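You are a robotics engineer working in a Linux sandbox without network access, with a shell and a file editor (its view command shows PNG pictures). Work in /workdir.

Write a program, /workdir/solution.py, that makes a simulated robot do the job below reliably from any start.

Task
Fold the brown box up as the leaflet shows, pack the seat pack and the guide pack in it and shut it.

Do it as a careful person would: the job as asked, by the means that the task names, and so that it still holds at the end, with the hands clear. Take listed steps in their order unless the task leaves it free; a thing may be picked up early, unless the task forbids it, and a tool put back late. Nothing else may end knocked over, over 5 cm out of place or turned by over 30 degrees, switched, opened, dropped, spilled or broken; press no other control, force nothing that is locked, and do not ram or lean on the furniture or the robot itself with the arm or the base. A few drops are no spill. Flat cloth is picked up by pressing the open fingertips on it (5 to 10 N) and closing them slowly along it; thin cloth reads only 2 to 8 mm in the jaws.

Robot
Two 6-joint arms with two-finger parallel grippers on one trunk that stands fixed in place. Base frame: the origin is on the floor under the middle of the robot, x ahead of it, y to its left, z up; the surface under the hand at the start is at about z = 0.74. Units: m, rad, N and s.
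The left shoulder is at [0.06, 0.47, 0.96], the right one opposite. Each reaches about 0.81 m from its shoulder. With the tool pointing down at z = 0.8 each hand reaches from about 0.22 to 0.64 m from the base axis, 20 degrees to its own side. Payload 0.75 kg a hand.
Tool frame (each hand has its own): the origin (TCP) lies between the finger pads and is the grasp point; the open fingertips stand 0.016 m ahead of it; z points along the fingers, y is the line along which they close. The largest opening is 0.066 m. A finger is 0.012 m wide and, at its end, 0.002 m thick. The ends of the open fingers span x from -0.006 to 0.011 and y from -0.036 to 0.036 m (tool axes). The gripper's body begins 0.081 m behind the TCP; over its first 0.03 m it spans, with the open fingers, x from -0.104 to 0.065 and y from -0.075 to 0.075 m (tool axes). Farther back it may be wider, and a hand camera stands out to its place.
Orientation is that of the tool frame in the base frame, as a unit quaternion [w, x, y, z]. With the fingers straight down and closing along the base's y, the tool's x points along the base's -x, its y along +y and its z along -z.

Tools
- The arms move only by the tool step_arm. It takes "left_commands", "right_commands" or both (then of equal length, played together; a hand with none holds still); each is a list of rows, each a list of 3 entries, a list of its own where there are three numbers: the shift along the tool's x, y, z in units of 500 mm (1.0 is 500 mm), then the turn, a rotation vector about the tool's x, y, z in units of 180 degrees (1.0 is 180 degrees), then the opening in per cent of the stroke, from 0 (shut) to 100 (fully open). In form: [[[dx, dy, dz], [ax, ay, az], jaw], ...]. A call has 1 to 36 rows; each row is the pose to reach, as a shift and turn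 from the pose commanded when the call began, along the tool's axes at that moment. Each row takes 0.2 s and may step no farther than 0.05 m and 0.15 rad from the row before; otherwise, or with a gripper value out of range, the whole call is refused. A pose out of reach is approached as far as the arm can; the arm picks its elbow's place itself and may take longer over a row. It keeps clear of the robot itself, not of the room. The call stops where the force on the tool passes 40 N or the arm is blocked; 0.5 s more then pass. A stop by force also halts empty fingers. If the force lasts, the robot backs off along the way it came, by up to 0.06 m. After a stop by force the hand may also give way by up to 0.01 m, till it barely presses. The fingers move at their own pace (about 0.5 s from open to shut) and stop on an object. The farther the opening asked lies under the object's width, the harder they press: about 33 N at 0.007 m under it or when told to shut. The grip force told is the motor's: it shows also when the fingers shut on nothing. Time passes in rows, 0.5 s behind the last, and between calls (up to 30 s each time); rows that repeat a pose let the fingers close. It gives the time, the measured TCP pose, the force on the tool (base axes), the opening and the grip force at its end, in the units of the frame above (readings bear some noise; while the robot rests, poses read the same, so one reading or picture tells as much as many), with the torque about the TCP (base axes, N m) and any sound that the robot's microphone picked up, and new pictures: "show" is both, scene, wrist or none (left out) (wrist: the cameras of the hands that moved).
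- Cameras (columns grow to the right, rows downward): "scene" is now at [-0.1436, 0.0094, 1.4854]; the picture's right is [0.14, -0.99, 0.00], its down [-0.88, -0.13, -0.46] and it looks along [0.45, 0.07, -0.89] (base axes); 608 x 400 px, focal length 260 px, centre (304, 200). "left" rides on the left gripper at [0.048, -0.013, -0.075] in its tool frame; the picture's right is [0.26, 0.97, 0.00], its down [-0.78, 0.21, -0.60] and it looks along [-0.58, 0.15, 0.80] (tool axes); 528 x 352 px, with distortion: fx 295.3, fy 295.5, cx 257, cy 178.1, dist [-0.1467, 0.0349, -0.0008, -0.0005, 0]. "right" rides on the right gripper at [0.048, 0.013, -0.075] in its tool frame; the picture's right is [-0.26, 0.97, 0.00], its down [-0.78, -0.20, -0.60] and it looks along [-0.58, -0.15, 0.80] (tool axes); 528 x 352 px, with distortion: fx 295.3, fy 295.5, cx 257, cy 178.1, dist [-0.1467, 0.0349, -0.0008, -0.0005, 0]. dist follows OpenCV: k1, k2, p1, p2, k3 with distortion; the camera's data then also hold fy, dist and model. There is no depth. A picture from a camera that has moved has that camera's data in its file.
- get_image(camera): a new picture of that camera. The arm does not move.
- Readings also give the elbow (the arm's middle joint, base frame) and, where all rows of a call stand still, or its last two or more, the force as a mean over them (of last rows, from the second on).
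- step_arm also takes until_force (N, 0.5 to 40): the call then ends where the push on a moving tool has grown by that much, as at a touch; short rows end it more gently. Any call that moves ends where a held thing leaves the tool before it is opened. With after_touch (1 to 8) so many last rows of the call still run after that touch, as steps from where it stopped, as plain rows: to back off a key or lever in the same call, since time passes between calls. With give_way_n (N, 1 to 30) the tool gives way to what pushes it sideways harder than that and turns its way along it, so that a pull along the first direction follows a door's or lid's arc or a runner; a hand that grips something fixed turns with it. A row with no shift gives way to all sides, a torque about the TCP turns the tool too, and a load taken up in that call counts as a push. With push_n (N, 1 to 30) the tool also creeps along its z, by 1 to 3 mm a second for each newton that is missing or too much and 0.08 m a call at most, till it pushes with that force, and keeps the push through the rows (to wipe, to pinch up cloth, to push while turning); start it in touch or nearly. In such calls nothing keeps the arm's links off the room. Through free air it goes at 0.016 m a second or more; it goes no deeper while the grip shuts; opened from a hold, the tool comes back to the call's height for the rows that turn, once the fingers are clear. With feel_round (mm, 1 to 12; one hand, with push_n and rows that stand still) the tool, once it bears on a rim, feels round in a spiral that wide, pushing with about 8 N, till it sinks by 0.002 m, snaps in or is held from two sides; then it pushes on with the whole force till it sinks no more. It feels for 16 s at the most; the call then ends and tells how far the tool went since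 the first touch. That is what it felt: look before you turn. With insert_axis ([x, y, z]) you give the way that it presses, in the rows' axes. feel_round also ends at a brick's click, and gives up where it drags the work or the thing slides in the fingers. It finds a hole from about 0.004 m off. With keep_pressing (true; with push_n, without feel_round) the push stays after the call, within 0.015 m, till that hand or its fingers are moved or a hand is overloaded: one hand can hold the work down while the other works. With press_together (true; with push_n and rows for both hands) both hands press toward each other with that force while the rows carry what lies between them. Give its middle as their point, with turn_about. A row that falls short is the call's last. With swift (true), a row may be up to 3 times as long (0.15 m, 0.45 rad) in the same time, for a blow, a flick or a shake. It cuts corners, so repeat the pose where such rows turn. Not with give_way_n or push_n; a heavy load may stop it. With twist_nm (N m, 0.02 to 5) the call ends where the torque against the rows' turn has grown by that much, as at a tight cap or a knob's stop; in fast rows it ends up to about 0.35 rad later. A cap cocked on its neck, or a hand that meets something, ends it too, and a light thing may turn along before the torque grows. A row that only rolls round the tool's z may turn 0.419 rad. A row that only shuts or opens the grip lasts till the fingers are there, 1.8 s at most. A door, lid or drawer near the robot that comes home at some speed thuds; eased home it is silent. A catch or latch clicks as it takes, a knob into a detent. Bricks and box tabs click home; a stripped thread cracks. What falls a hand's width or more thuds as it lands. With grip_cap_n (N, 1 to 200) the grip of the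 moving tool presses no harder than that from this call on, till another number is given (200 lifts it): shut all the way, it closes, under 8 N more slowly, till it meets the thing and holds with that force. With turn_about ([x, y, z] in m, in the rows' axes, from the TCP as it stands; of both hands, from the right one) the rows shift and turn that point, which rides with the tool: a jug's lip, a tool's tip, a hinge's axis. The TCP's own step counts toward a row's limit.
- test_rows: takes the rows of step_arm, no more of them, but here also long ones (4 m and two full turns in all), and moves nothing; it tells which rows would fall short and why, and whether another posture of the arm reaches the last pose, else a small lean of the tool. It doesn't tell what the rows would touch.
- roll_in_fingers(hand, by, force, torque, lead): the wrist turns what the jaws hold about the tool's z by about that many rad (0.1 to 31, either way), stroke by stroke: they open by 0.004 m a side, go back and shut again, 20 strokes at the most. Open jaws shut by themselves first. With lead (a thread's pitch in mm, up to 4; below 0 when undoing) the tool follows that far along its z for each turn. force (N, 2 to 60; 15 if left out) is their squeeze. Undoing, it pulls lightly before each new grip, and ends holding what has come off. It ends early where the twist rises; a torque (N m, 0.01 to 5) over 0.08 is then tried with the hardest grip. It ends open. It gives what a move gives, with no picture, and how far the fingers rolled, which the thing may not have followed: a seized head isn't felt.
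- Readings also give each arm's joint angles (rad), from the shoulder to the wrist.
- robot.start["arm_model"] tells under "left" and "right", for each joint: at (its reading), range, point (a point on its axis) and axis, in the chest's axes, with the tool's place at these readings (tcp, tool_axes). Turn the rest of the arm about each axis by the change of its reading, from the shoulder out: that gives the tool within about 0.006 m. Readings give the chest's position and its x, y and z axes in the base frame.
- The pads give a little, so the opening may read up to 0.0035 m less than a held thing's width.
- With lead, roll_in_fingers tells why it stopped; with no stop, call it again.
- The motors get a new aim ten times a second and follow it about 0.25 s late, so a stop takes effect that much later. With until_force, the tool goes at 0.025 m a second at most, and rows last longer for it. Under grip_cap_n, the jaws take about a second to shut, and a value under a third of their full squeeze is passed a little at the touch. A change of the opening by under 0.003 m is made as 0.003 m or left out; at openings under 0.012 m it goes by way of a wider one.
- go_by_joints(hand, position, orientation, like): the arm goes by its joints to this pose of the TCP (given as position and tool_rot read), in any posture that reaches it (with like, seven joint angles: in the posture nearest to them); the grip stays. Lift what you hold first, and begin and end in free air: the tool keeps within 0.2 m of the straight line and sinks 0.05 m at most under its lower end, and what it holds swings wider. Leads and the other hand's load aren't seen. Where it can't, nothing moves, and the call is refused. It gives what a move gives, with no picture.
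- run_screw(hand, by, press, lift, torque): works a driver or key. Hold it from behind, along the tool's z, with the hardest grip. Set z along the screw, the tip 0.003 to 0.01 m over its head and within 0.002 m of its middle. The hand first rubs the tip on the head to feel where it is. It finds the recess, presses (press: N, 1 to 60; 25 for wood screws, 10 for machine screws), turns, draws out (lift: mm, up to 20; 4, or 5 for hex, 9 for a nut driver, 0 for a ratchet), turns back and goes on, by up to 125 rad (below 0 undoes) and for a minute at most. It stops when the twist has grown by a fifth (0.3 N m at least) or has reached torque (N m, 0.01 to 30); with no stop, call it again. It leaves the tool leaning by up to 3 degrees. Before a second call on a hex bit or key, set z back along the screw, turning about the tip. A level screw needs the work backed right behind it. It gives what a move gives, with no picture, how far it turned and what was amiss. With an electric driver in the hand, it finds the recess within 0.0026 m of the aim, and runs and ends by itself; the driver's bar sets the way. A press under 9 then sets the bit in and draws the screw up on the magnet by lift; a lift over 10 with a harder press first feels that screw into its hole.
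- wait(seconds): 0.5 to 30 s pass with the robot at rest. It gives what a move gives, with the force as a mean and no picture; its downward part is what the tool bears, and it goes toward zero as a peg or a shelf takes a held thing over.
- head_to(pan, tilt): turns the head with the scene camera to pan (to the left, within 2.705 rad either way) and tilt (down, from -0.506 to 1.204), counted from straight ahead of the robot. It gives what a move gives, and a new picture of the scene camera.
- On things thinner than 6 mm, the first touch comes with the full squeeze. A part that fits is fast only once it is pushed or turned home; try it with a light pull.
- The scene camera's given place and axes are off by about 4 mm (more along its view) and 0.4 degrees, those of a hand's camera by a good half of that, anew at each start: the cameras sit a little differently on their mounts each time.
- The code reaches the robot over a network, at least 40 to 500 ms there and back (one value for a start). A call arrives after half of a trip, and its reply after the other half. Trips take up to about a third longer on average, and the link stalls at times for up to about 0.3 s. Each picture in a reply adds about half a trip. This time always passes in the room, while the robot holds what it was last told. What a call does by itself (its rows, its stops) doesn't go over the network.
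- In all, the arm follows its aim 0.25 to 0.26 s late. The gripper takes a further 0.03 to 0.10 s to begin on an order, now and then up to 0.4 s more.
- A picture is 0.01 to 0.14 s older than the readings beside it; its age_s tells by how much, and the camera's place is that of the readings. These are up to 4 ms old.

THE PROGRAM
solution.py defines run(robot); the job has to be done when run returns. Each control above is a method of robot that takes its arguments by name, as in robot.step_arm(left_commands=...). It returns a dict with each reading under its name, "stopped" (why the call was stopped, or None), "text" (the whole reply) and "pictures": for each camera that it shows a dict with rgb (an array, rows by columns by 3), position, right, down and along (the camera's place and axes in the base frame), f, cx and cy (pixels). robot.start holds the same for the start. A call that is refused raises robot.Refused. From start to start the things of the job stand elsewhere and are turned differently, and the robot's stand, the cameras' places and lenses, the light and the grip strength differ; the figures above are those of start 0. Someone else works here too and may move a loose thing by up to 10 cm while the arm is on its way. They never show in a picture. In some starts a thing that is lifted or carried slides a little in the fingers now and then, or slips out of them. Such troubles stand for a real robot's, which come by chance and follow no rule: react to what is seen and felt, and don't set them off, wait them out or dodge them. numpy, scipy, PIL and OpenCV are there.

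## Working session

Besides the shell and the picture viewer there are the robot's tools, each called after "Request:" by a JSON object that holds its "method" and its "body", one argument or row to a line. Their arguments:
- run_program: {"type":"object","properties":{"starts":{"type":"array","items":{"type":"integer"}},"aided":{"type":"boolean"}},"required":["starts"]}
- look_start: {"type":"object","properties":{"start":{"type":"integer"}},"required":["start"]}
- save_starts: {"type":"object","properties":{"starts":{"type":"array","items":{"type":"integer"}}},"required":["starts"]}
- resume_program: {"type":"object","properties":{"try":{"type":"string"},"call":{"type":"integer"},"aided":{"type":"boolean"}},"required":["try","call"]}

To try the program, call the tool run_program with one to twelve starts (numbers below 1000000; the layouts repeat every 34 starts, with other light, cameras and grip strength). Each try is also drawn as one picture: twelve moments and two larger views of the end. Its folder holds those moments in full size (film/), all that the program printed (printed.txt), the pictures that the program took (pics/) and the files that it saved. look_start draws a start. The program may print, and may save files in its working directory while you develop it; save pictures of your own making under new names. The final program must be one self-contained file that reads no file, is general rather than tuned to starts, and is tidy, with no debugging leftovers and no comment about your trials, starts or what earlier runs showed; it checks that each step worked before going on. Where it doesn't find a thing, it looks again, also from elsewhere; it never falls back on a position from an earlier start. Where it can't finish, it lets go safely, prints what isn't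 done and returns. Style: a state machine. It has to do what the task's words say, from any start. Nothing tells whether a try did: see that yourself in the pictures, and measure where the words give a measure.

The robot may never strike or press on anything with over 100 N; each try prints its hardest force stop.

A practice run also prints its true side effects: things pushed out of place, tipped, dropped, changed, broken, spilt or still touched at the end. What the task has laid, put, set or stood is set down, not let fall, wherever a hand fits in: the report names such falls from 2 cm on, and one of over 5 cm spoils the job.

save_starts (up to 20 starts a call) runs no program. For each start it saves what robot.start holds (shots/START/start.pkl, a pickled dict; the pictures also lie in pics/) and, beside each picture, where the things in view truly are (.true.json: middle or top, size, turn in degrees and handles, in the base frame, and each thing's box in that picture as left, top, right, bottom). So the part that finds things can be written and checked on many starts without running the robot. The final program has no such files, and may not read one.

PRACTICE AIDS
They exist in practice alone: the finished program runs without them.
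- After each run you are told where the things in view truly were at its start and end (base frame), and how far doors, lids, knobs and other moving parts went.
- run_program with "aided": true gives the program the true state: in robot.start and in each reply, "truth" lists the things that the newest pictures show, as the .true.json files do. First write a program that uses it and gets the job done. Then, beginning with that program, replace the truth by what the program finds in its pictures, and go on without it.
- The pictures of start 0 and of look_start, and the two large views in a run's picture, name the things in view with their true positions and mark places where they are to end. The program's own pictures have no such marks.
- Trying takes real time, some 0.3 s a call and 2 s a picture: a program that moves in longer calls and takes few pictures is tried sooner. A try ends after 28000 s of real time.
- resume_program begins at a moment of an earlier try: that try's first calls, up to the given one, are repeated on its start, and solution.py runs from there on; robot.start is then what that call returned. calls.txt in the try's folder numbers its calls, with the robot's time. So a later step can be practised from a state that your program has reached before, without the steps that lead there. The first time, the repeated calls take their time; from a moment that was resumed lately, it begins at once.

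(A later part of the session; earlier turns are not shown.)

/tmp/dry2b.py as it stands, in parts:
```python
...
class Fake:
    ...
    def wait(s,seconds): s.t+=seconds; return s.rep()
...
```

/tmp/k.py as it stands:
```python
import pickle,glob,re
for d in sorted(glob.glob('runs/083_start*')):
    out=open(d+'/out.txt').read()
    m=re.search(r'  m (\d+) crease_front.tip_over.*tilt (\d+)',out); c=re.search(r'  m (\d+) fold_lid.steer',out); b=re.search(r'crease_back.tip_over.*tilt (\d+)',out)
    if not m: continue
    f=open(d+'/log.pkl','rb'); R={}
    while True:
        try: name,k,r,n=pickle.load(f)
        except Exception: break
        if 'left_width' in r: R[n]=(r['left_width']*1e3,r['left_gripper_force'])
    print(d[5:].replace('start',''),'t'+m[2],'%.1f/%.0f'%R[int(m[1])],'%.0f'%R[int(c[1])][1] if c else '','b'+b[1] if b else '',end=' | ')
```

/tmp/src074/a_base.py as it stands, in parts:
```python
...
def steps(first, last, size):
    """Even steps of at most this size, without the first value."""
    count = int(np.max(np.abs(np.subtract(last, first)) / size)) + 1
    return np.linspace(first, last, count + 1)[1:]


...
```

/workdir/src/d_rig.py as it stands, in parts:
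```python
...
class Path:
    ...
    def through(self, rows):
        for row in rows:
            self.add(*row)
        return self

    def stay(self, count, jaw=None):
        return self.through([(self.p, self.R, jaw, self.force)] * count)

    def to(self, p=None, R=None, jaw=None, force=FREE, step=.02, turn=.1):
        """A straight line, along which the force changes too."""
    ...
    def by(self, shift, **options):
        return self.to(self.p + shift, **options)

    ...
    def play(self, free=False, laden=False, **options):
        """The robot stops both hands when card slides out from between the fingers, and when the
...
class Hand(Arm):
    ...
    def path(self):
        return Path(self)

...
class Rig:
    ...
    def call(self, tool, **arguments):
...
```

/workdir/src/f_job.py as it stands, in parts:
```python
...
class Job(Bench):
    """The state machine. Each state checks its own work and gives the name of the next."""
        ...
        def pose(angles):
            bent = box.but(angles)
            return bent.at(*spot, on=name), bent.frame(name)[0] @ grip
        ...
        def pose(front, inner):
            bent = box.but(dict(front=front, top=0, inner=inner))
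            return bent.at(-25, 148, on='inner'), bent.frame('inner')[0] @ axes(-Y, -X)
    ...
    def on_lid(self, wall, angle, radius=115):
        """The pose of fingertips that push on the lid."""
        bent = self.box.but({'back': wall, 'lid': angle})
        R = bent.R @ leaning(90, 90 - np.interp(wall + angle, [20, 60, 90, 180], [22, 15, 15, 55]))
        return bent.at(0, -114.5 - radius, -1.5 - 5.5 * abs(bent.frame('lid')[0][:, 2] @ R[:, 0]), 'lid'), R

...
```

```bash
cd /workdir; cat > /tmp/x.py <<'EOF'

def _shut(self):
    hand, box = self.right, self.box
    for k in range(4):
        self.rig.wait(30)
        self.rig.wait(30)
        hand.path().to(*hand.pose()).by(Z * .012, step=.002).by(Z * .03, step=.01).play()
        for t in (5,30):
            r=self.rig.call('wait',seconds=t); r=self.rig.call('get_image',camera='scene'); print('  truth',k,t,{x['name'][10:]:x.get('now') for x in r['truth'] if x['name'][10:] in ('back wall','lid','lid flap')})
        hand.path().to(*self.on_lid(90, 84)).through(self.on_lid(90, angle) for angle in steps(84, 93, 1.5)).to(force=-Z * 4).stay(2).play()
        if k==0: self.rig.wait(1)
    return 'done'
Job.shut=_shut
EOF
python3 dev/build.py from=087_start144:418 state=shut extra=/tmp/x.py; grep -B12 -A8 "^crease_front:" runs/087_start144/out.txt | cut -c1-170; python3 /tmp/k.py >/dev/null; sed -i 's/083/087/' /tmp/k.py; python3 /tmp/k.py
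```

```text
built
 v 217 slide.drag brown s ok 0.98 moved[0 -3 3] err[5.8 2.5 0.2]  |  
  m 218 slide.lift r[-0.7 -8.1 71.7] e[-0 -1 -1] F[-1 -2 6] w66.0  
 v 220 crease_front.slide brown sr ok 0.97 moved[0 -0 0] err[5.8 2.2 0.2]  |  
  m 221 crease_front.watch r[-56.2 -319.3 199.0] e[-0 -2 1] F[-1 -1 0] w66.0  
  m 222 grip.approach l[-88.5 49.4 66.0] e[-2 4 -5] F[1 -2 1] w29.7  
 v 224 grip.approach brown sl ok 0.98 moved[-0 0 0] err[5.7 2.3 0.2]  |  
  m 225 tip_over.grip l[-84.0 52.8 36.8] e[-0 -1 4] F[3 -2 -14] w2.0  
  m 226 crease_front.tip_over l[-86.0 85.1 39.8] e[-2 -3 7] F[5 -3 -4] w2.0 box[373 -20 2] front 23 side- 85 tilt 22 
  m 228 crease_front.tip_over l[-82.8 54.4 33.4] e[1 0 1] F[-2 3 12] w2.0 box[378 -40 4] front 10 
  m 229 tip_over.release l[-87.6 43.9 81.9] e[-1 0 1] F[-1 -0 10] w23.0  
  m 230 survey.watch l[-25.7 321.3 198.5] e[0 -0 0] F[-2 1 0] w66.0  
 v 233 crease_front.survey brown slr ok 0.96 moved[3 -1 1] err[5.8 0.2 0.6]  |  
crease_front: the front wall lies flat
## 233 recover t 542 real 720  
 v 236 recover.survey brown slr ok 0.94 moved[0 -0 -0] err[6.1 -0.0 0.6]  |  
## 236 look t 542 real 725  
## 238 crease_front t 547 real 728  
  m 239 crease_front.watch r[-64.0 -317.1 198.5] e[-0 -0 0] F[2 1 -1] w66.0  
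  m 240 grip.approach l[-86.4 49.0 68.4] e[-1 3 -3] F[0 -1 2] w30.0  
 v 242 grip.approach brown sl ok 0.97 moved[-0 1 0] err[6.1 1.2 0.1]  |  
  m 243 tip_over.grip l[-81.2 55.2 31.8] e[2 1 -1] F[0 0 -6] w2.0 box[380 -40 3] side- 87 
087_116 t53 1.9/32 32 b68 | 087_136 t55 2.0/29 30 b68 | 087_137 t54 1.8/34 33 b69 | 087_138 t54 1.9/33 33 b69 | 087_139 t53 2.2/25 33 b68 | 087_140 t53 1.8/33 34 b70 | 087_141 t53 1.9/27 27 b69 | 087_142 t53 1.8/33 33 b70 | 087_143 t54 1.9/33 33 b70 | 087_144 t22 2.0/22 22 b75 | 087_145 t29 2.3/23 24 b71 | 087_146 t54 1.8/33 33 b69 | 
```

Request:
{"method": "resume_program", "body": {
  "try": "087_start144",
  "call": 418,
  "aided": true
}}

```text
start 144: the program ran to its end; ended at 1441 s after 33 calls; force stops 1, the hardest at 40 N; side effects: set box lid is still touched; picture: runs/088_start144/film.png
truly, at the start (base frame, m): brown box middle [0.382, -0.108, 0.741], turned -166.0 degrees; seat pack middle [0.336, 0.194, 0.752], turned 141.0 degrees; brown box inside top [0.383, -0.109, 0.743], turned -166.0 degrees; guide pack middle [0.472, 0.167, 0.75], turned 153.0 degrees; brown box right side middle [0.282, -0.132, 0.741], turned to 0.0 degrees (shut 90.0, open 0.0); brown box inner wall middle [0.348, 0.031, 0.741], turned to 0.0 degrees (shut 90.0, open 0.0); brown box front wall middle [0.36, -0.017, 0.741], turned to -0.0 degrees (shut 90.0, open 0.0); brown box right front ear middle [0.259, -0.04, 0.741], turned to -0.0 degrees (shut 90.0, open 0.0); brown box wall top middle [0.354, 0.007, 0.741], turned to -0.0 degrees (shut 90.0, open 0.0); brown box back wall middle [0.404, -0.198, 0.741], turned to -0.0 degrees (shut 90.0, open 0.0); brown box right back ear middle [0.304, -0.222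, 0.741], turned to 0.0 degrees (shut 90.0, open 0.0); brown box left front ear middle [0.459, 0.009, 0.741], turned to -0.0 degrees (shut 90.0, open 0.0); brown box left side middle [0.482, -0.083, 0.741], turned to 0.0 degrees (shut 90.0, open 0.0); brown box left back ear middle [0.504, -0.173, 0.741], turned to 0.0 degrees (shut 90.0, open 0.0); brown box lid middle [0.425, -0.284, 0.741], turned to 0.0 degrees (shut 90.0, open 0.0); brown box right lid wing middle [0.336, -0.309, 0.741], turned to 0.0 degrees (shut 90.0, open 0.0)
truly, at the end (base frame, m): brown box middle [0.367, 0.028, 0.741], turned 178.0 degrees; seat pack middle [0.336, 0.026, 0.755], turned 87.0 degrees; guide pack middle [0.397, 0.024, 0.753], turned 88.0 degrees; brown box wall top middle [0.369, 0.097, 0.784], turned to 90.7 degrees (shut 90.0, open 0.0); brown box lid middle [0.367, 0.024, 0.781], turned to 92.5 degrees (shut 90.0, open 0.0); brown box inner wall middle [0.369, 0.093, 0.763], turned to 88.4 degrees (shut 90.0, open 0.0); brown box front wall middle [0.369, 0.1, 0.763], turned to 89.3 degrees (shut 90.0, open 0.0); brown box left front ear middle [0.423, 0.095, 0.763], turned to 89.5 degrees (shut 90.0, open 0.0); brown box left lid wing middle [0.444, 0.023, 0.765], turned to 87.5 degrees (shut 90.0, open 0.0); brown box right lid wing middle [0.289, 0.028, 0.765], turned to 87.5 degrees (shut 90.0, open 0.0); brown box left side middle [0.448, 0.026, 0.763], turned to 89.5 degrees (shut 90.0, open 0.0); brown box right side middle [0.285, 0.031, 0.763], turned to 89.5 degrees (shut 90.0, open 0.0); brown box left back ear middle [0.422, -0.041, 0.763], turned to 90.8 degrees (shut 90.0, open 0.0); leaflet middle [0.726, -0.2, 0.873], turned -85.0 degrees
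truly, parts that move: brown box right side turns from 90 (shut) to 0 (open) degrees: 0 at the start, 0 to 143.8 on the way, 89.5 at the end; brown box inner wall turns from 90 (shut) to 0 (open) degrees: 0 at the start, 0 to 122.9 on the way, 88.4 at the end; brown box front wall turns from 90 (shut) to 0 (open) degrees: -0 at the start, -1.3 to 90.8 on the way, 89.3 at the end; brown box right front ear turns from 90 (shut) to 0 (open) degrees: -0 at the start, -21.9 to 146 on the way, 89.5 at the end; brown box wall top turns from 90 (shut) to 0 (open) degrees: -0 at the start, -0.1 to 95.1 on the way, 90.7 at the end; brown box back wall turns from 90 (shut) to 0 (open) degrees: -0 at the start, -1.1 to 90.6 on the way, 90.4 at the end; brown box right back ear turns from 90 (shut) to 0 (open) degrees: 0 at the start, -21.9 to 147 on the way, 89.5 at the end; brown box left front ear turns from 90 (shut) to 0 (open) degrees: -0 at the start, -13.8 to 146.6 on the way, 89.5 at the end
```

```bash
cd /workdir; cut -c1-170 $(ls -d runs/* | tail -1)/out.txt | head -40
```

```text
## 418 shut t 1019 real 0 box[366 22 -1] front 89 top 91 inner 88 back 89 lid 94 flap 86 side+ 90 side- 90 fe+ 90 fe- 90 wing+ 88 wing- 88 
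  m 421 _shut r[-0.3 46.0 82.2] e[-1 -1 -4] F[-0 -0 -1] w65.5  
  truth 0 5 {'lid': 93.1, 'lid flap': 86.9, 'back wall': 89.4}
  truth 0 30 {'lid': 93.1, 'lid flap': 86.9, 'back wall': 89.4}
  m 426 _shut r[0.3 44.1 44.0] e[0 1 2] F[2 5 -10] w65.8 be+ 90 
  m 430 _shut r[-0.5 45.0 81.8] e[-1 -1 -4] F[-2 -3 1] w65.5 box[366 25 -1]  
  truth 1 5 {'lid': 93.0, 'lid flap': 87.1, 'back wall': 89.5}
  truth 1 30 {'lid': 93.0, 'lid flap': 87.1, 'back wall': 89.5}
  m 435 _shut r[1.2 44.9 44.2] e[1 1 2] F[2 6 -11] w65.8 flap 88 
  m 438 _shut r[0.4 44.3 81.9] e[-1 -2 -4] F[-2 -3 2] w65.5  
  truth 2 5 {'lid': 92.3, 'lid flap': 88.0, 'back wall': 90.5}
  truth 2 30 {'lid': 92.3, 'lid flap': 88.0, 'back wall': 90.5}
  m 443 _shut r[0.3 45.1 44.4] e[0 2 3] F[2 4 -9] w65.8 box[367 27 -1]  
  m 446 _shut r[-1.4 45.1 81.8] e[-2 -1 -5] F[-0 0 -1] w65.5 be- 90 
  truth 3 5 {'lid': 92.9, 'lid flap': 87.1, 'back wall': 89.3}
  truth 3 30 {'lid': 92.9, 'lid flap': 87.1, 'back wall': 89.3}
  m 451 _shut r[0.4 44.8 44.4] e[0 1 3] F[1 2 -7] w65.5  
## end 451 t 1440 real 459   [0.1 -0.1 -0.2 -1.4 -0.1 -0.5] [0.4 -0.1 0.2 -0.8 -2.4 0.1]
```

```bash
cd /workdir && wc -l src/*.py && cat src/f_job.py
```

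```text
  211 src/a_base.py
  177 src/b_arm.py
  377 src/c_sight.py
  185 src/d_rig.py
  296 src/e_bench.py
  500 src/f_job.py
 1746 total


# ---------------------------------------------------------------- the folds

# Views of the blank: the hand's roll, the azimuth and size of its tilt, the camera's distance.
VIEWS = [(0, 56, -10, .27), (56, 56, -15, .26), (110, 56, 0, .24), (60, 140, 15, .22),
         (20, -20, 10, .22), (150, 56, 10, .22), (90, 56, 5, .2)]
# Curling the inner wall over: lean, gap, height and lead of the jaws, force inward and down.
CURL = [(58, 64, 31, 0, 3, 0), (58, 52, 25, 0, 3, 2), (47, 46, 21, 0, 3, 3), (35, 42, 18, 0, 3, 4),
        (29, 37, 15, 1, 3, 4), (22, 27, 13, 2, 4, 4), (14, 20, 13, 3, 4, 4), (3, 13, 13, 3, 3, 3), (0, 9, 13, 2, 2, 2)]
# Tries at a flat side: how far the hand dips toward the side's edge, and its squeeze.
PINCHES = [(2.3, 10.5), (3.3, 12), (2.3, 13), (1.3, 12)]
RETRIES = 5                                                # of any one state
BEND = 112                                                 # of the inner wall, before it is rolled
ROLL = 'front', 'top', 'inner'
LATCHED = dict(zip(ROLL, (90, 88, 92)))
SPRUNG = [dict(zip(ROLL, angles)) for angles in ((20, 3, 58), (45, 5, 58), (52, 40, 70))]
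BEFORE_LATCH = 'crease_inner', 'roll_front', 'latch_front'
AFTER_LATCH = 'seat_front', 'crease_back', 'fold_lid', 'pack'
PACKING = .37, .03, 0                                      # where the box is packed and shut
ON_CARD = 1, 4                                             # widths that the jaws read on one thickness
STEPS = {'look': 'finding the things', 'raise_sides': 'raising the sides', 'fold_ears': 'folding the ears in',
         'latch_front': 'latching the front wall', 'crease_back': 'raising the back wall',
         'fold_lid': "folding the lid's wings and flap", 'pack': 'packing the packs', 'shut': 'shutting the lid'}


class Pinch:
    """Raising a side with one hand: one fingertip holds the floor down at a depth inside the
    crease, while the other pushes on the side's edge and the hand tips over. It is worked out
    in the plane across the crease."""

    HEIGHT = 43

    def __init__(self, box, end, dip):
        self.out, self.axis = box.R @ X * end, box.R @ Y * -end
        self.origin, self.R = box.at(end * 81.5, -20), box.R @ leaning(90, 0)
        self.angle = box['side' + END[end]]
        self.tip = -dip if self.angle < 10 else -1
        self.depth = min(63 - self.edge(self.angle)[0], self.HEIGHT - 2)
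        self.wide = min(68, self.edge(self.angle)[0] + self.depth + 7)

    def edge(self, angle):
        return self.HEIGHT * polar(angle) + 1.5 * polar(angle - 90)

    def inner(self, tip):
        return np.array([-self.depth, 1 + 2 * sind(max(tip, 0))])

    def contact(self, angle, tip):
        """How far up the outer finger the side's edge lies."""
        return (self.edge(angle) - self.inner(tip)) @ polar(tip + 90)

    def gap(self, angle, tip):
        if angle - tip < 85:
            return (self.edge(angle) - self.inner(tip)) @ polar(tip) - .079 * max(self.contact(angle, tip), 0)
        return (1.5 - polar(angle - 90) @ self.inner(tip)) / (polar(angle - 90) @ polar(tip))

    def row(self, tip, gap, down=0., push=0., lead=0., up=0.):
        out, height = self.inner(tip) + gap / 2 * polar(tip)
        moment = np.cross(self.out * gap / 2e3 * cosd(tip), Z * down)
        return (self.origin + (self.out * out + Z * (height + up)) * 1e-3, spin(self.axis, tip) @ self.R,
                opening(gap - lead), np.r_[-Z * down - self.out * push, moment])

    def course(self, goal):
        """Tips of the hand and angles of the side: first with the edge sticking to the outer
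        finger, then with it sliding up that finger."""
        course, angle = [(self.tip, self.angle)], self.angle
        for tip in steps(self.tip, 36, 2.15):
            angles = np.arange(angle, tip + 90, .25)
            angle = min(angles, key=lambda a: abs(self.contact(a, tip) - self.contact(*course[0][::-1])))
            course.append((tip, angle))
            if angle >= goal:
                return course, []
        return course, [(tip, a) for a in steps(angle, goal, 5)] if angle - tip > 36 else []


class Job(Bench):
    """The state machine. Each state checks its own work and gives the name of the next."""

    def look(self):
        """Find whatever is not known."""
        for hand in self.hands:
            self.park(hand)
        for thing in [self.box] + self.packs:
            if thing not in self.sight.known:
                self.find(thing)
        return self.pending

    def calibrate(self):
        """Learn the joints' offsets and the cameras' mounts from several views of the flat blank."""
        for hand in self.hands:
            for roll, azimuth, tilt, distance in VIEWS:
                R = spin(np.r_[polar(-hand.side * azimuth - 90), 0], tilt) @ leaning(-hand.side * roll, 0)
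                camera, along = R @ [.045, -hand.side * .013, -.092], R @ unit([-.5, hand.side * .13, .86])
                p = self.box.at(0, -30) - along * distance - camera
                while hand.reach_of(p, R) > .53:
                    p = p + unit((hand.chain.shoulder - p) * [1, 1, 0]) * .015
                hand.path().to(np.maximum(p, [.29, -1, 0]), R, step=.03).play(free=True)
                self.see(self.box, hand, shift=0, turn=0)
            self.park(hand)
        return 'clear_table'

    def clear_table(self):
        """Move packs that lie where the box is to be folded."""
        for item in self.packs:
            self.confirm(item)
        for item in sorted(self.packs, key=self.elbow_room, reverse=True):
            if item['y'] < .21 or self.elbow_room(item) < 25:
                self.set_aside(item, .03)
        self.park(self.left)
        return 'turn_blank'

    def turn_blank(self):
        """Bring the blank's front wall round to the left, where the table leaves most room for that."""
        box = self.box
        if abs(wrap(box['yaw'], 180)) > 70:
            room = self.sight.clearance(self.rig.look(SCENE), box)
            usable = (PLAN[..., 0] > .36) & (PLAN[..., 0] < .48) & (PLAN[..., 1] > -.52) & (PLAN[..., 1] < -.15)
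            spot = PLAN[usable][np.argmax(np.minimum(room, .26)[usable] + .02 * PLAN[usable][:, 1])]
            for yaw in np.linspace(wrap(box['yaw'], 180), 0, 4):
                self.slide((*(spot + spin(Z, yaw) @ Y * -CENTROID * 1e-3)[:2], yaw), 2)
        return 'raise_sides'

    def raise_sides(self):
        """A raised side is seen nearly edge on, so its angle is then taken from how card springs back."""
        box = self.box
        for end, sign in END.items():
            for dip, squeeze in PINCHES * 3:
                if box['side' + sign] > 76:
                    break
                self.slide((.4, -.12, 0), 1.5)
                self.pinch(end, dip, squeeze)
            else:
                raise Trouble('a side does not stay up')
            rest = {'side' + sign: 85, 'front ear' + sign: -4, 'back ear' + sign: -4}
            box.state.update(rest)
            self.sight.loosen(box, creases=dict(zip(rest, (1, 3, 3))))
        return 'fold_ears'

    def pinch(self, end, dip, squeeze):
        """One stroke at a side. The last bends it far over and holds it, for card springs back."""
        hand, box, name = self.right, self.box, 'side' + END[end]

        def plan():
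            pinch = Pinch(box, end, dip)
            return pinch.row(pinch.tip, pinch.wide)[:2]
        last, down = box[name] > 45, 17
        most, cap = (4, 8) if box[name] > 5 else (7, squeeze)
        jaw, back = opening(Pinch(box, end, dip).wide), .03 + .043 * sind(box[name])
        path, p = self.approach(hand, box, plan, jaw, back, grip_cap_n=cap)
        pinch = Pinch(box, end, dip)
        path.to(p + Z * .01, jaw=opening(pinch.wide), step=.008).to(p, step=.005)
        path.through(pinch.row(pinch.tip, pinch.wide, down * k) for k in (.3, .6, 1, 1)).play()
        pinch.origin[2] += hand.pose()[0][2] - p[2]
        down += np.clip(19 - hand.load[2], 0, 7)
        box.shapes = [{name: angle} for angle in np.arange(max(box[name], 0), 100, 20)]

        def row(tip, angle, share=1.):
            push = min(most, max(4, most - (tip - 10) / 2.5)) * np.clip((45 - angle + tip) / 20, 0, 1)
            lead = np.clip((60 - angle + tip) / 3, 1, 16)
            return pinch.row(tip, pinch.gap(angle, tip), down, push * share, lead * share)
        sticking, sliding = pinch.course(141 if last else 115)
        hand.path().add(*pinch.row(pinch.tip, pinch.wide - 3, down)).through(
            row(*sticking[0], share) for share in (0, .3, .8, 1, 1, 1)).play()
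        for part, force in ((sticking[:8], cap), (sticking[8:], 8), (sliding, 13)):
            if part:
                hand.path().through(row(*point) for point in part).play(grip_cap_n=force)
        if last:
            self.rig.wait(30)
        tip = sticking[-1][0]
        path = hand.path().through(pinch.row(tip, gap, down * .6) for gap in steps(hand.width + 2, 68, 4))
        path.through(pinch.row(tip, 68, down * k) for k in (.6, .3))
        path.through(pinch.row(tip, 68, up=up) for up in (3, 12, 30, 50))
        path.by(Z * .03).to(R=pinch.R).play()
        ears = {edge + ' ear' + END[end]: 5 for edge in ('front', 'back')}
        self.see(box, hand, shift=.02, turn=4, creases=ears)

    def crease(self, name, spot, grip, top, jaw, back, others):
        """Grip a panel by its faces, bend it far over, hold it there and bring it to where it will stay.
        The jaws' width tells that the panel has followed."""
        hand, box, rest = self.right, self.box, .59 * top

        def pose(angles):
            bent = box.but(angles)
            return bent.at(*spot, on=name), bent.frame(name)[0] @ grip
        self.grip(hand, box, lambda: pose({}), ON_CARD, jaw, back)
        box.shapes = [{name: angle} for angle in np.linspace(box[name], rest, 4)]
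        hand.path().through(pose({name: angle, **others(angle)}) for angle in steps(box[name], top, 6.5)).stay(1).play()
        self.check_grip(hand, ON_CARD)
        self.rig.wait(10)
        bent = {name: top, **others(top)}
        end = box.but({name: rest})
        hand.path().through(pose({key: bent[key] + (end[key] - bent[key]) * k for key in bent})
                            for k in steps(0, 1, 7 / (top - rest))).play()
        self.check_grip(hand, ON_CARD)
        self.release(hand, 32, max(back, .05))
        box.state[name], box.shapes = rest, [{}]

    def fold_ears(self):
        """The left hand holds the blank down while the right one bends the four ears in."""
        box = self.box
        self.slide((.39, -.19, 0))
        self.watch(self.right)
        self.press(self.left, self.on_floor(0, 151, 90, -37), 12)
        for edge, toward in (('front', 1), ('back', -1)):
            for end in (1, -1):
                name, side = edge + ' ear' + END[end], 'side' + END[end]
                if box[name] < 75:
                    self.crease(name, (end * 108.5, toward * 100), axes(-end * X, end * toward * Y), 146, 70, .035,
                                lambda angle: {side: min(84, box[side])})
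                    self.sight.loosen(box, creases={name: 3, side: 3})
        self.lift(self.left)
        self.watch(self.left)
        return 'crease_front'

    def tip_over(self, hand, toward, angle, lean, seconds):
        """Tip the box by its side toward the front or the back, so that the table bends what lies there.
        The crease is pressed on the table, else the box would turn in the fingers."""
        box, grip = self.box, spin(Z, toward * lean) @ axes(X, toward * Y)
        self.grip(hand, box, lambda: (box.at(-114, toward * 54, on='side-'), box.frame('side-')[0] @ grip), ON_CARD)
        box.shapes = [{'front' if toward > 0 else 'back': angle * share} for share in (0, .25, .5)]
        (p, R), pivot = hand.aim(), box.at(0, toward * 71.6)

        def row(tip):
            turn = spin(box.R @ X, -toward * tip)
            return pivot + turn @ (p - pivot), turn @ R, None, -Z * np.interp(tip, [5, 25], [0, 14])
        hand.path().through(row(tip) for tip in steps(0, angle, 4)).play(laden=True)
        self.rig.wait(seconds)
        hand.path().through(row(tip) for tip in steps(angle, 0, 5)).play(laden=True)
        self.release(hand)

    def crease_front(self):
        """Lift the front wall off the table, so that a finger gets under its edge."""
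        box = self.box
        self.slide((.381, -.033, 0))
        self.watch(self.right)
        if box['front'] < 17:
            self.tip_over(self.left, 1, 55, 12, 4)
            self.survey(creases={'top': 1.5, 'inner': 1.5})
        if box['front'] < 14:
            raise Trouble('the front wall lies flat')
        return 'crease_inner'

    def crease_inner(self):
        """Bend the inner wall alone, with the front wall down on the table. Else the wall's top takes
        most of the bend, and the tabs jam on the floor before they reach their slots."""
        hand, box = self.left, self.box

        def pose(front, inner):
            bent = box.but(dict(front=front, top=0, inner=inner))
            return bent.at(-25, 148, on='inner'), bent.frame('inner')[0] @ axes(-Y, -X)
        if box['top'] + box['inner'] < 45:
            front = box['front'] / 3
            inner = max(48 - front, box['inner'] + 2 * front)
            self.grip(hand, box, lambda: pose(front, inner), ON_CARD, jaw=55)
            box.shapes = [dict(front=20, top=3, inner=angle) for angle in (0, 20, 40, 60)]
            path = hand.path()
            for k in steps(0, 1, .07):
                path.add(*pose(front * max(1 - 4 * k, 0), inner + (BEND - inner) * k), force=-Z * min(20 * k, 5))
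            path.stay(1).play()
            self.check_grip(hand, ON_CARD)
            self.rig.wait(2)
            hand.path().through(pose(*k) for k in steps([0, BEND], [18, 60], 6)).play()
            self.release(hand)
            self.survey(creases={'front': 5})
        if box['top'] + box['inner'] < 45:
            raise Trouble('the inner wall has sprung back')
        return 'roll_front'

    def roll_front(self):
        """The outer finger pushes the front wall up, and the inner one curls the inner wall over and down."""
        hand, box = self.left, self.box
        self.press(self.right, self.on_floor(-20, -12, -90, -25), 16)

        def row(tip, lean, gap, lead, force):
            roll = np.interp(lean, [0, 30], [30, 0])
            v, w = tip - polar(-lean) * gap / 2 + polar(90 - lean) * 5.5 * sind(roll)
            return (box.at(-30, 71.6 + v, w), box.R @ spin(X, -lean) @ leaning(0, roll), opening(gap - lead),
                    box.R @ np.r_[0, force])

        def upright(angle, out=0):
            edge = 50 * polar(angle) + 1.5 * polar(angle - 90)
            tip = edge - np.interp(angle, [30, 70], [11, 19]) * polar(max(angle, 50))
            return row(np.maximum(tip + [out, 0], [0, 4]), np.interp(angle, [55, 90], [40, 58]), 64, 0,
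                       polar(angle + 90) * np.interp(angle, [first + 5, 90], [0, 4]))

        def curl(lean, gap, height, lead, inward, down):
            return row([1.5, height], lean, gap, lead, [-inward, -down])
        first = min(box['front'], 66) - 5
        path, _ = self.approach(hand, box, lambda: upright(first, 8)[:2], 100, .06, grip_cap_n=200)
        box.shapes = SPRUNG + [LATCHED]
        path.to(*upright(first, 8)[:3], step=.01).through(upright(first, out) for out in (4, 0))
        path.through(upright(angle) for angle in steps(first, 90, 4)).play()
        for part in (CURL[:4], CURL[3:]):
            path = hand.path().through(curl(*k) for pair in zip(part, part[1:]) for k in np.linspace(*pair, 6)[1:])
            path.stay(1).play()
            if hand.pose()[0][2] - path.p[2] > .013:
                raise Trouble('the fingers do not get down the front wall')
        self.check_grip(hand, (7, 15))
        box.state.update(front=90, top=56, inner=118)
        return 'latch_front'

    def latch_front(self):
        """One hand keeps the double wall together and draws it down, while the other presses
        on its top till the tabs click."""
        holder, presser, box = self.left, self.right, self.box
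        holder.path().to(*holder.pose(), 0, -Z * 5).stay(3).play(grip_cap_n=7)
        self.lift(presser, .02)
        R = box.R @ spin(Y, 6) @ spin(X, 25) @ leaning(-65, 0)
        presser.path().to(box.at(55, -15, 70), R, 0).to(box.at(55, 60, 70)).play(grip_cap_n=10)
        box.shapes = [{}]
        try:
            self.see(box, presser, shift=.004, turn=2, creases={'front': 1, 'top': 6, 'inner': 8})
        finally:
            box.shapes = SPRUNG[1:] + [LATCHED]
        p, push, clicks = box.at(55, 66.5, 47.5), box.R @ [0, .25, -1], self.rig.clicks
        lead = presser.track([(p + Z * .005, R)] * 6, chunk=2) * [1, 1, 0]
        presser.path().to(p + lead).stay(1).play()
        presser.path().to(force=push * 12).stay(3).to(force=push * 18).stay(3).play()
        for force in range(24, 32):
            if self.rig.clicks == clicks:
                presser.path().to(force=push * force).stay(1).play()
                holder.path().to(*holder.pose(), force=-Z * (force - 10)).stay(4).play(grip_cap_n=5)
        self.rig.wait(5)
        presser.path().to(force=push * 10).play()
        holder.path().to(*holder.pose()).play()
        self.release(holder, 50)
        presser.path().to(*presser.pose()).by(Z * .02, step=.007).to(box.at(55, -40, 100)).play()
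        self.survey()
        if box['front'] < 80 or not self.rig.clicks:
            raise Trouble('the front wall has not latched')
        box.state.update(LATCHED)
        self.sight.loosen(box, creases=dict.fromkeys(ROLL, 1))
        return 'seat_front'

    def seat_front(self):
        """Press the wall's top flat, which takes the tabs to the bottom of their slots."""
        hand, box = self.left, self.box
        for u in (10, -10):
            self.press(hand, lambda: (box.at(u, 67, 45.5), box.R @ leaning(-90, -8)), 32)
            self.rig.wait(15)
            self.lift(hand, .04)
        self.watch(hand)
        return 'crease_back'

    def crease_back(self):
        """Raise the back wall, and the lid with it."""
        box = self.box
        if box['back'] < 25:
            self.slide((.382, -.05, 2), 1.5)
            self.tip_over(self.right, -1, 70, 26, 15)
            self.survey(creases={'lid': 4})
        if box['back'] < 20:
            raise Trouble('the back wall lies flat')
        return 'fold_lid'

    def fold_lid(self):
        """The lid's wings and flap, with the box turned so that the right hand gets round each.
        The flap is bent less: by springing back against the front wall it keeps the lid shut."""
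        box = self.box
        self.clamp(self.left, -30, 30)
        for end, yaw, raised in ((1, -10, 60), (-1, 20, 45)):
            name = 'wing' + END[end]
            if box[name] < 80:
                self.steer(self.left, (.385, -.09, yaw))
                self.crease(name, (end * 103, -219), spin(Z, end * 24) @ axes(Y, -X), 146, 45, .095,
                            lambda angle: {'back': np.interp(angle, [0, 40], [box['back'], raised])})
                self.check_crease(name, 76)
        if box['flap'] < 68:
            self.steer(self.left, (.385, -.11, 0))
            self.crease('flap', (0, -267), axes(Y, -X), 134, 45, .05,
                        lambda angle: {'back': np.interp(angle, [0, 144], [box['back'], 14])})
            box.state['back'] = 28
            self.check_crease('flap', 68)
        self.steer(self.left, PACKING)
        self.release(self.left, 50)
        return 'pack'

    def check_crease(self, name, least):
        self.watch(self.right)
        self.see(self.box, *self.hands, creases={name: 8, 'back': 7, 'lid': 3})
        if self.box[name] < least:
            raise Trouble('the %s has sprung back' % name)

    def pack(self):
        """A pack that has slipped is taken up again wherever it lies, even in the box."""
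        box = self.box
        for item, u in zip(self.packs, (-31, 31)):
            def goal():
                return item.placed(*box.at(u, -4)[:2], box['yaw'] + 90).but(item.resting(TABLE + CARD))
            if item not in self.stowed or not self.packed(item, u):
                self.watch(self.left)
                self.see(box, self.left, shift=.004, turn=2)
                self.confirm(item)
                if item.R[2, 2] < cosd(15):
                    self.set_aside(item, .06)
                self.carry(item, goal, .059)
                self.stowed.add(item)
                self.watch(self.left)
                self.sight.fit(item, [self.rig.look(camera) for camera in (SCENE, LEFT)])
            if not self.packed(item, u):
                raise Trouble('the %s does not lie in its place' % item.name)
        return 'shut'

    def packed(self, item, u):
        """Whether a pack lies in its half of the box, clear of where the wings and the flap go."""
        across, along, _ = (self.box.local(item.corners()) * [np.sign(u), 1, 1]).T
        return -3 < across.min() and across.max() < 70 and -65 < along.min() and along.max() < 50

    def on_lid(self, wall, angle, radius=115):
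        """The pose of fingertips that push on the lid."""
        bent = self.box.but({'back': wall, 'lid': angle})
        R = bent.R @ leaning(90, 90 - np.interp(wall + angle, [20, 60, 90, 180], [22, 15, 15, 55]))
        return bent.at(0, -114.5 - radius, -1.5 - 5.5 * abs(bent.frame('lid')[0][:, 2] @ R[:, 0]), 'lid'), R

    def shut(self):
        """Press the lid home and keep it there until its creases have given."""
        hand, box = self.right, self.box
        if box['back'] + box['lid'] < 160:
            self.tuck()
        else:
            self.approach(hand, box, lambda: self.on_lid(90, 78), 100)[0].to(*self.on_lid(90, 78)).play()
        box.shapes = [dict(back=wall, lid=angle) for wall, angle in ((87, 94), (86, 88), (85, 74), (52, 55))]
        hand.path().through(self.on_lid(90, angle) for angle in steps(78, 93, 1.5)).to(force=-Z * 4).stay(2).play()
        if self.left.pose()[0][2] < TABLE + .05:
            self.left.path().by(box.R @ Y * .02, step=.005).back(.05).play()
        self.rig.wait(30)
        self.rig.wait(30)
        hand.path().to(*hand.pose()).by(Z * .012, step=.002).by(Z * .06, step=.01).play()
        self.rig.wait(5)
        self.survey(creases={'flap': 5})
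        if box['back'] + box['lid'] < 175.5:
            raise Trouble('the lid is not shut')
        return 'done'

    def tuck(self):
        """The right hand swings the lid over; the left holds the box and then pushes the flap in."""
        front, back, box = self.left, self.right, self.box
        self.press(front, lambda: (box.at(0, 63.5, 51), box.R @ leaning(90, -45)), 12)
        height = max(box.local(front.pose()[0])[2] + 3.5, 53)
        wall, angle = box['back'], np.clip(box['lid'], 0, 60)
        path, p = self.approach(back, box, lambda: self.on_lid(wall - 5, angle, 125), 100)
        box.shapes = [dict(back=wall, lid=angle), dict(back=52, lid=max(angle, 25)), dict(back=52, lid=max(angle, 45))]
        path.to(p)
        path.through(self.on_lid(k, angle, np.interp(k, [wall, wall + 30], [125, 115])) for k in steps(wall, 90, 4.5))
        path.through(self.on_lid(90, k) for k in steps(angle, 62, 3)).play()
        if norm(back.pose()[0] - path.p) > .012:
            back.path().through(self.on_lid(90, k) for k in steps(50, angle, 6)).play()
            raise Trouble('the wings do not go in')
        front.path().to(*front.pose()).to(box.at(0, 82, height), step=.005).play()
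        lead = back.track([self.on_lid(90, k) for k in (64, 66, 68, 70, 71, 72)], chunk=2)
        front.track([(box.at(0, v, height), front.aim()[1]) for v in (76, 71, 66, 62, 60, 60)], chunk=2)
        back.track([self.on_lid(90, k) for k in (73.5, 75, 76.5, 78)], lead, chunk=4)
        if back.pose()[0][2] - self.on_lid(90, 78)[0][2] > .005:
            raise Trouble('the flap does not go in')
        front.path().to(box.at(0, 82, height), step=.008).to(box.at(0, 82, 30)).to(box.at(0, 78, 30)).play()

    def recover(self):
        """Let go and take stock. The failed state then starts afresh from what is seen."""
        self.let_go()
        if self.pending != 'calibrate':
            with contextlib.suppress(Trouble):
                self.survey(shift=.02, turn=5)
        else:
            self.sight.known.discard(self.box)
        if self.pending in ('clear_table', 'pack'):
            for item in self.packs:
                self.upset(item)
        if self.pending in BEFORE_LATCH or self.pending in AFTER_LATCH and self.box['front'] < 70:
            self.pending = 'crease_front'
        return 'look'

    def let_go(self):
        """Open both hands and draw them clear."""
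        for hand in self.hands:
            if hand.pose()[0][2] < .92:
                with contextlib.suppress(Trouble):
                    self.release(hand, max(hand.jaw, 50))
                with contextlib.suppress(Trouble):
                    self.lift(hand, max(.92 - hand.pose()[0][2], .02))

    def run(self, state='look'):
        self.pending, failures, done = 'calibrate', collections.Counter(), set()
        while state != 'done':
            if state not in ('look', 'recover'):
                self.pending = state
            try:
                last, state = state, getattr(self, state)()
                done.add(last)
            except (Trouble, ValueError, cv2.error) as trouble:
                print('%s: %s' % (state, trouble))
                failures[state] += 1
                if failures[state] > RETRIES:
                    self.let_go()
                    print('Not done: %s.' % ', '.join(text for name, text in STEPS.items() if name not in done))
                    return
                state = 'recover'


def run(robot):
    Job(robot).run()
```

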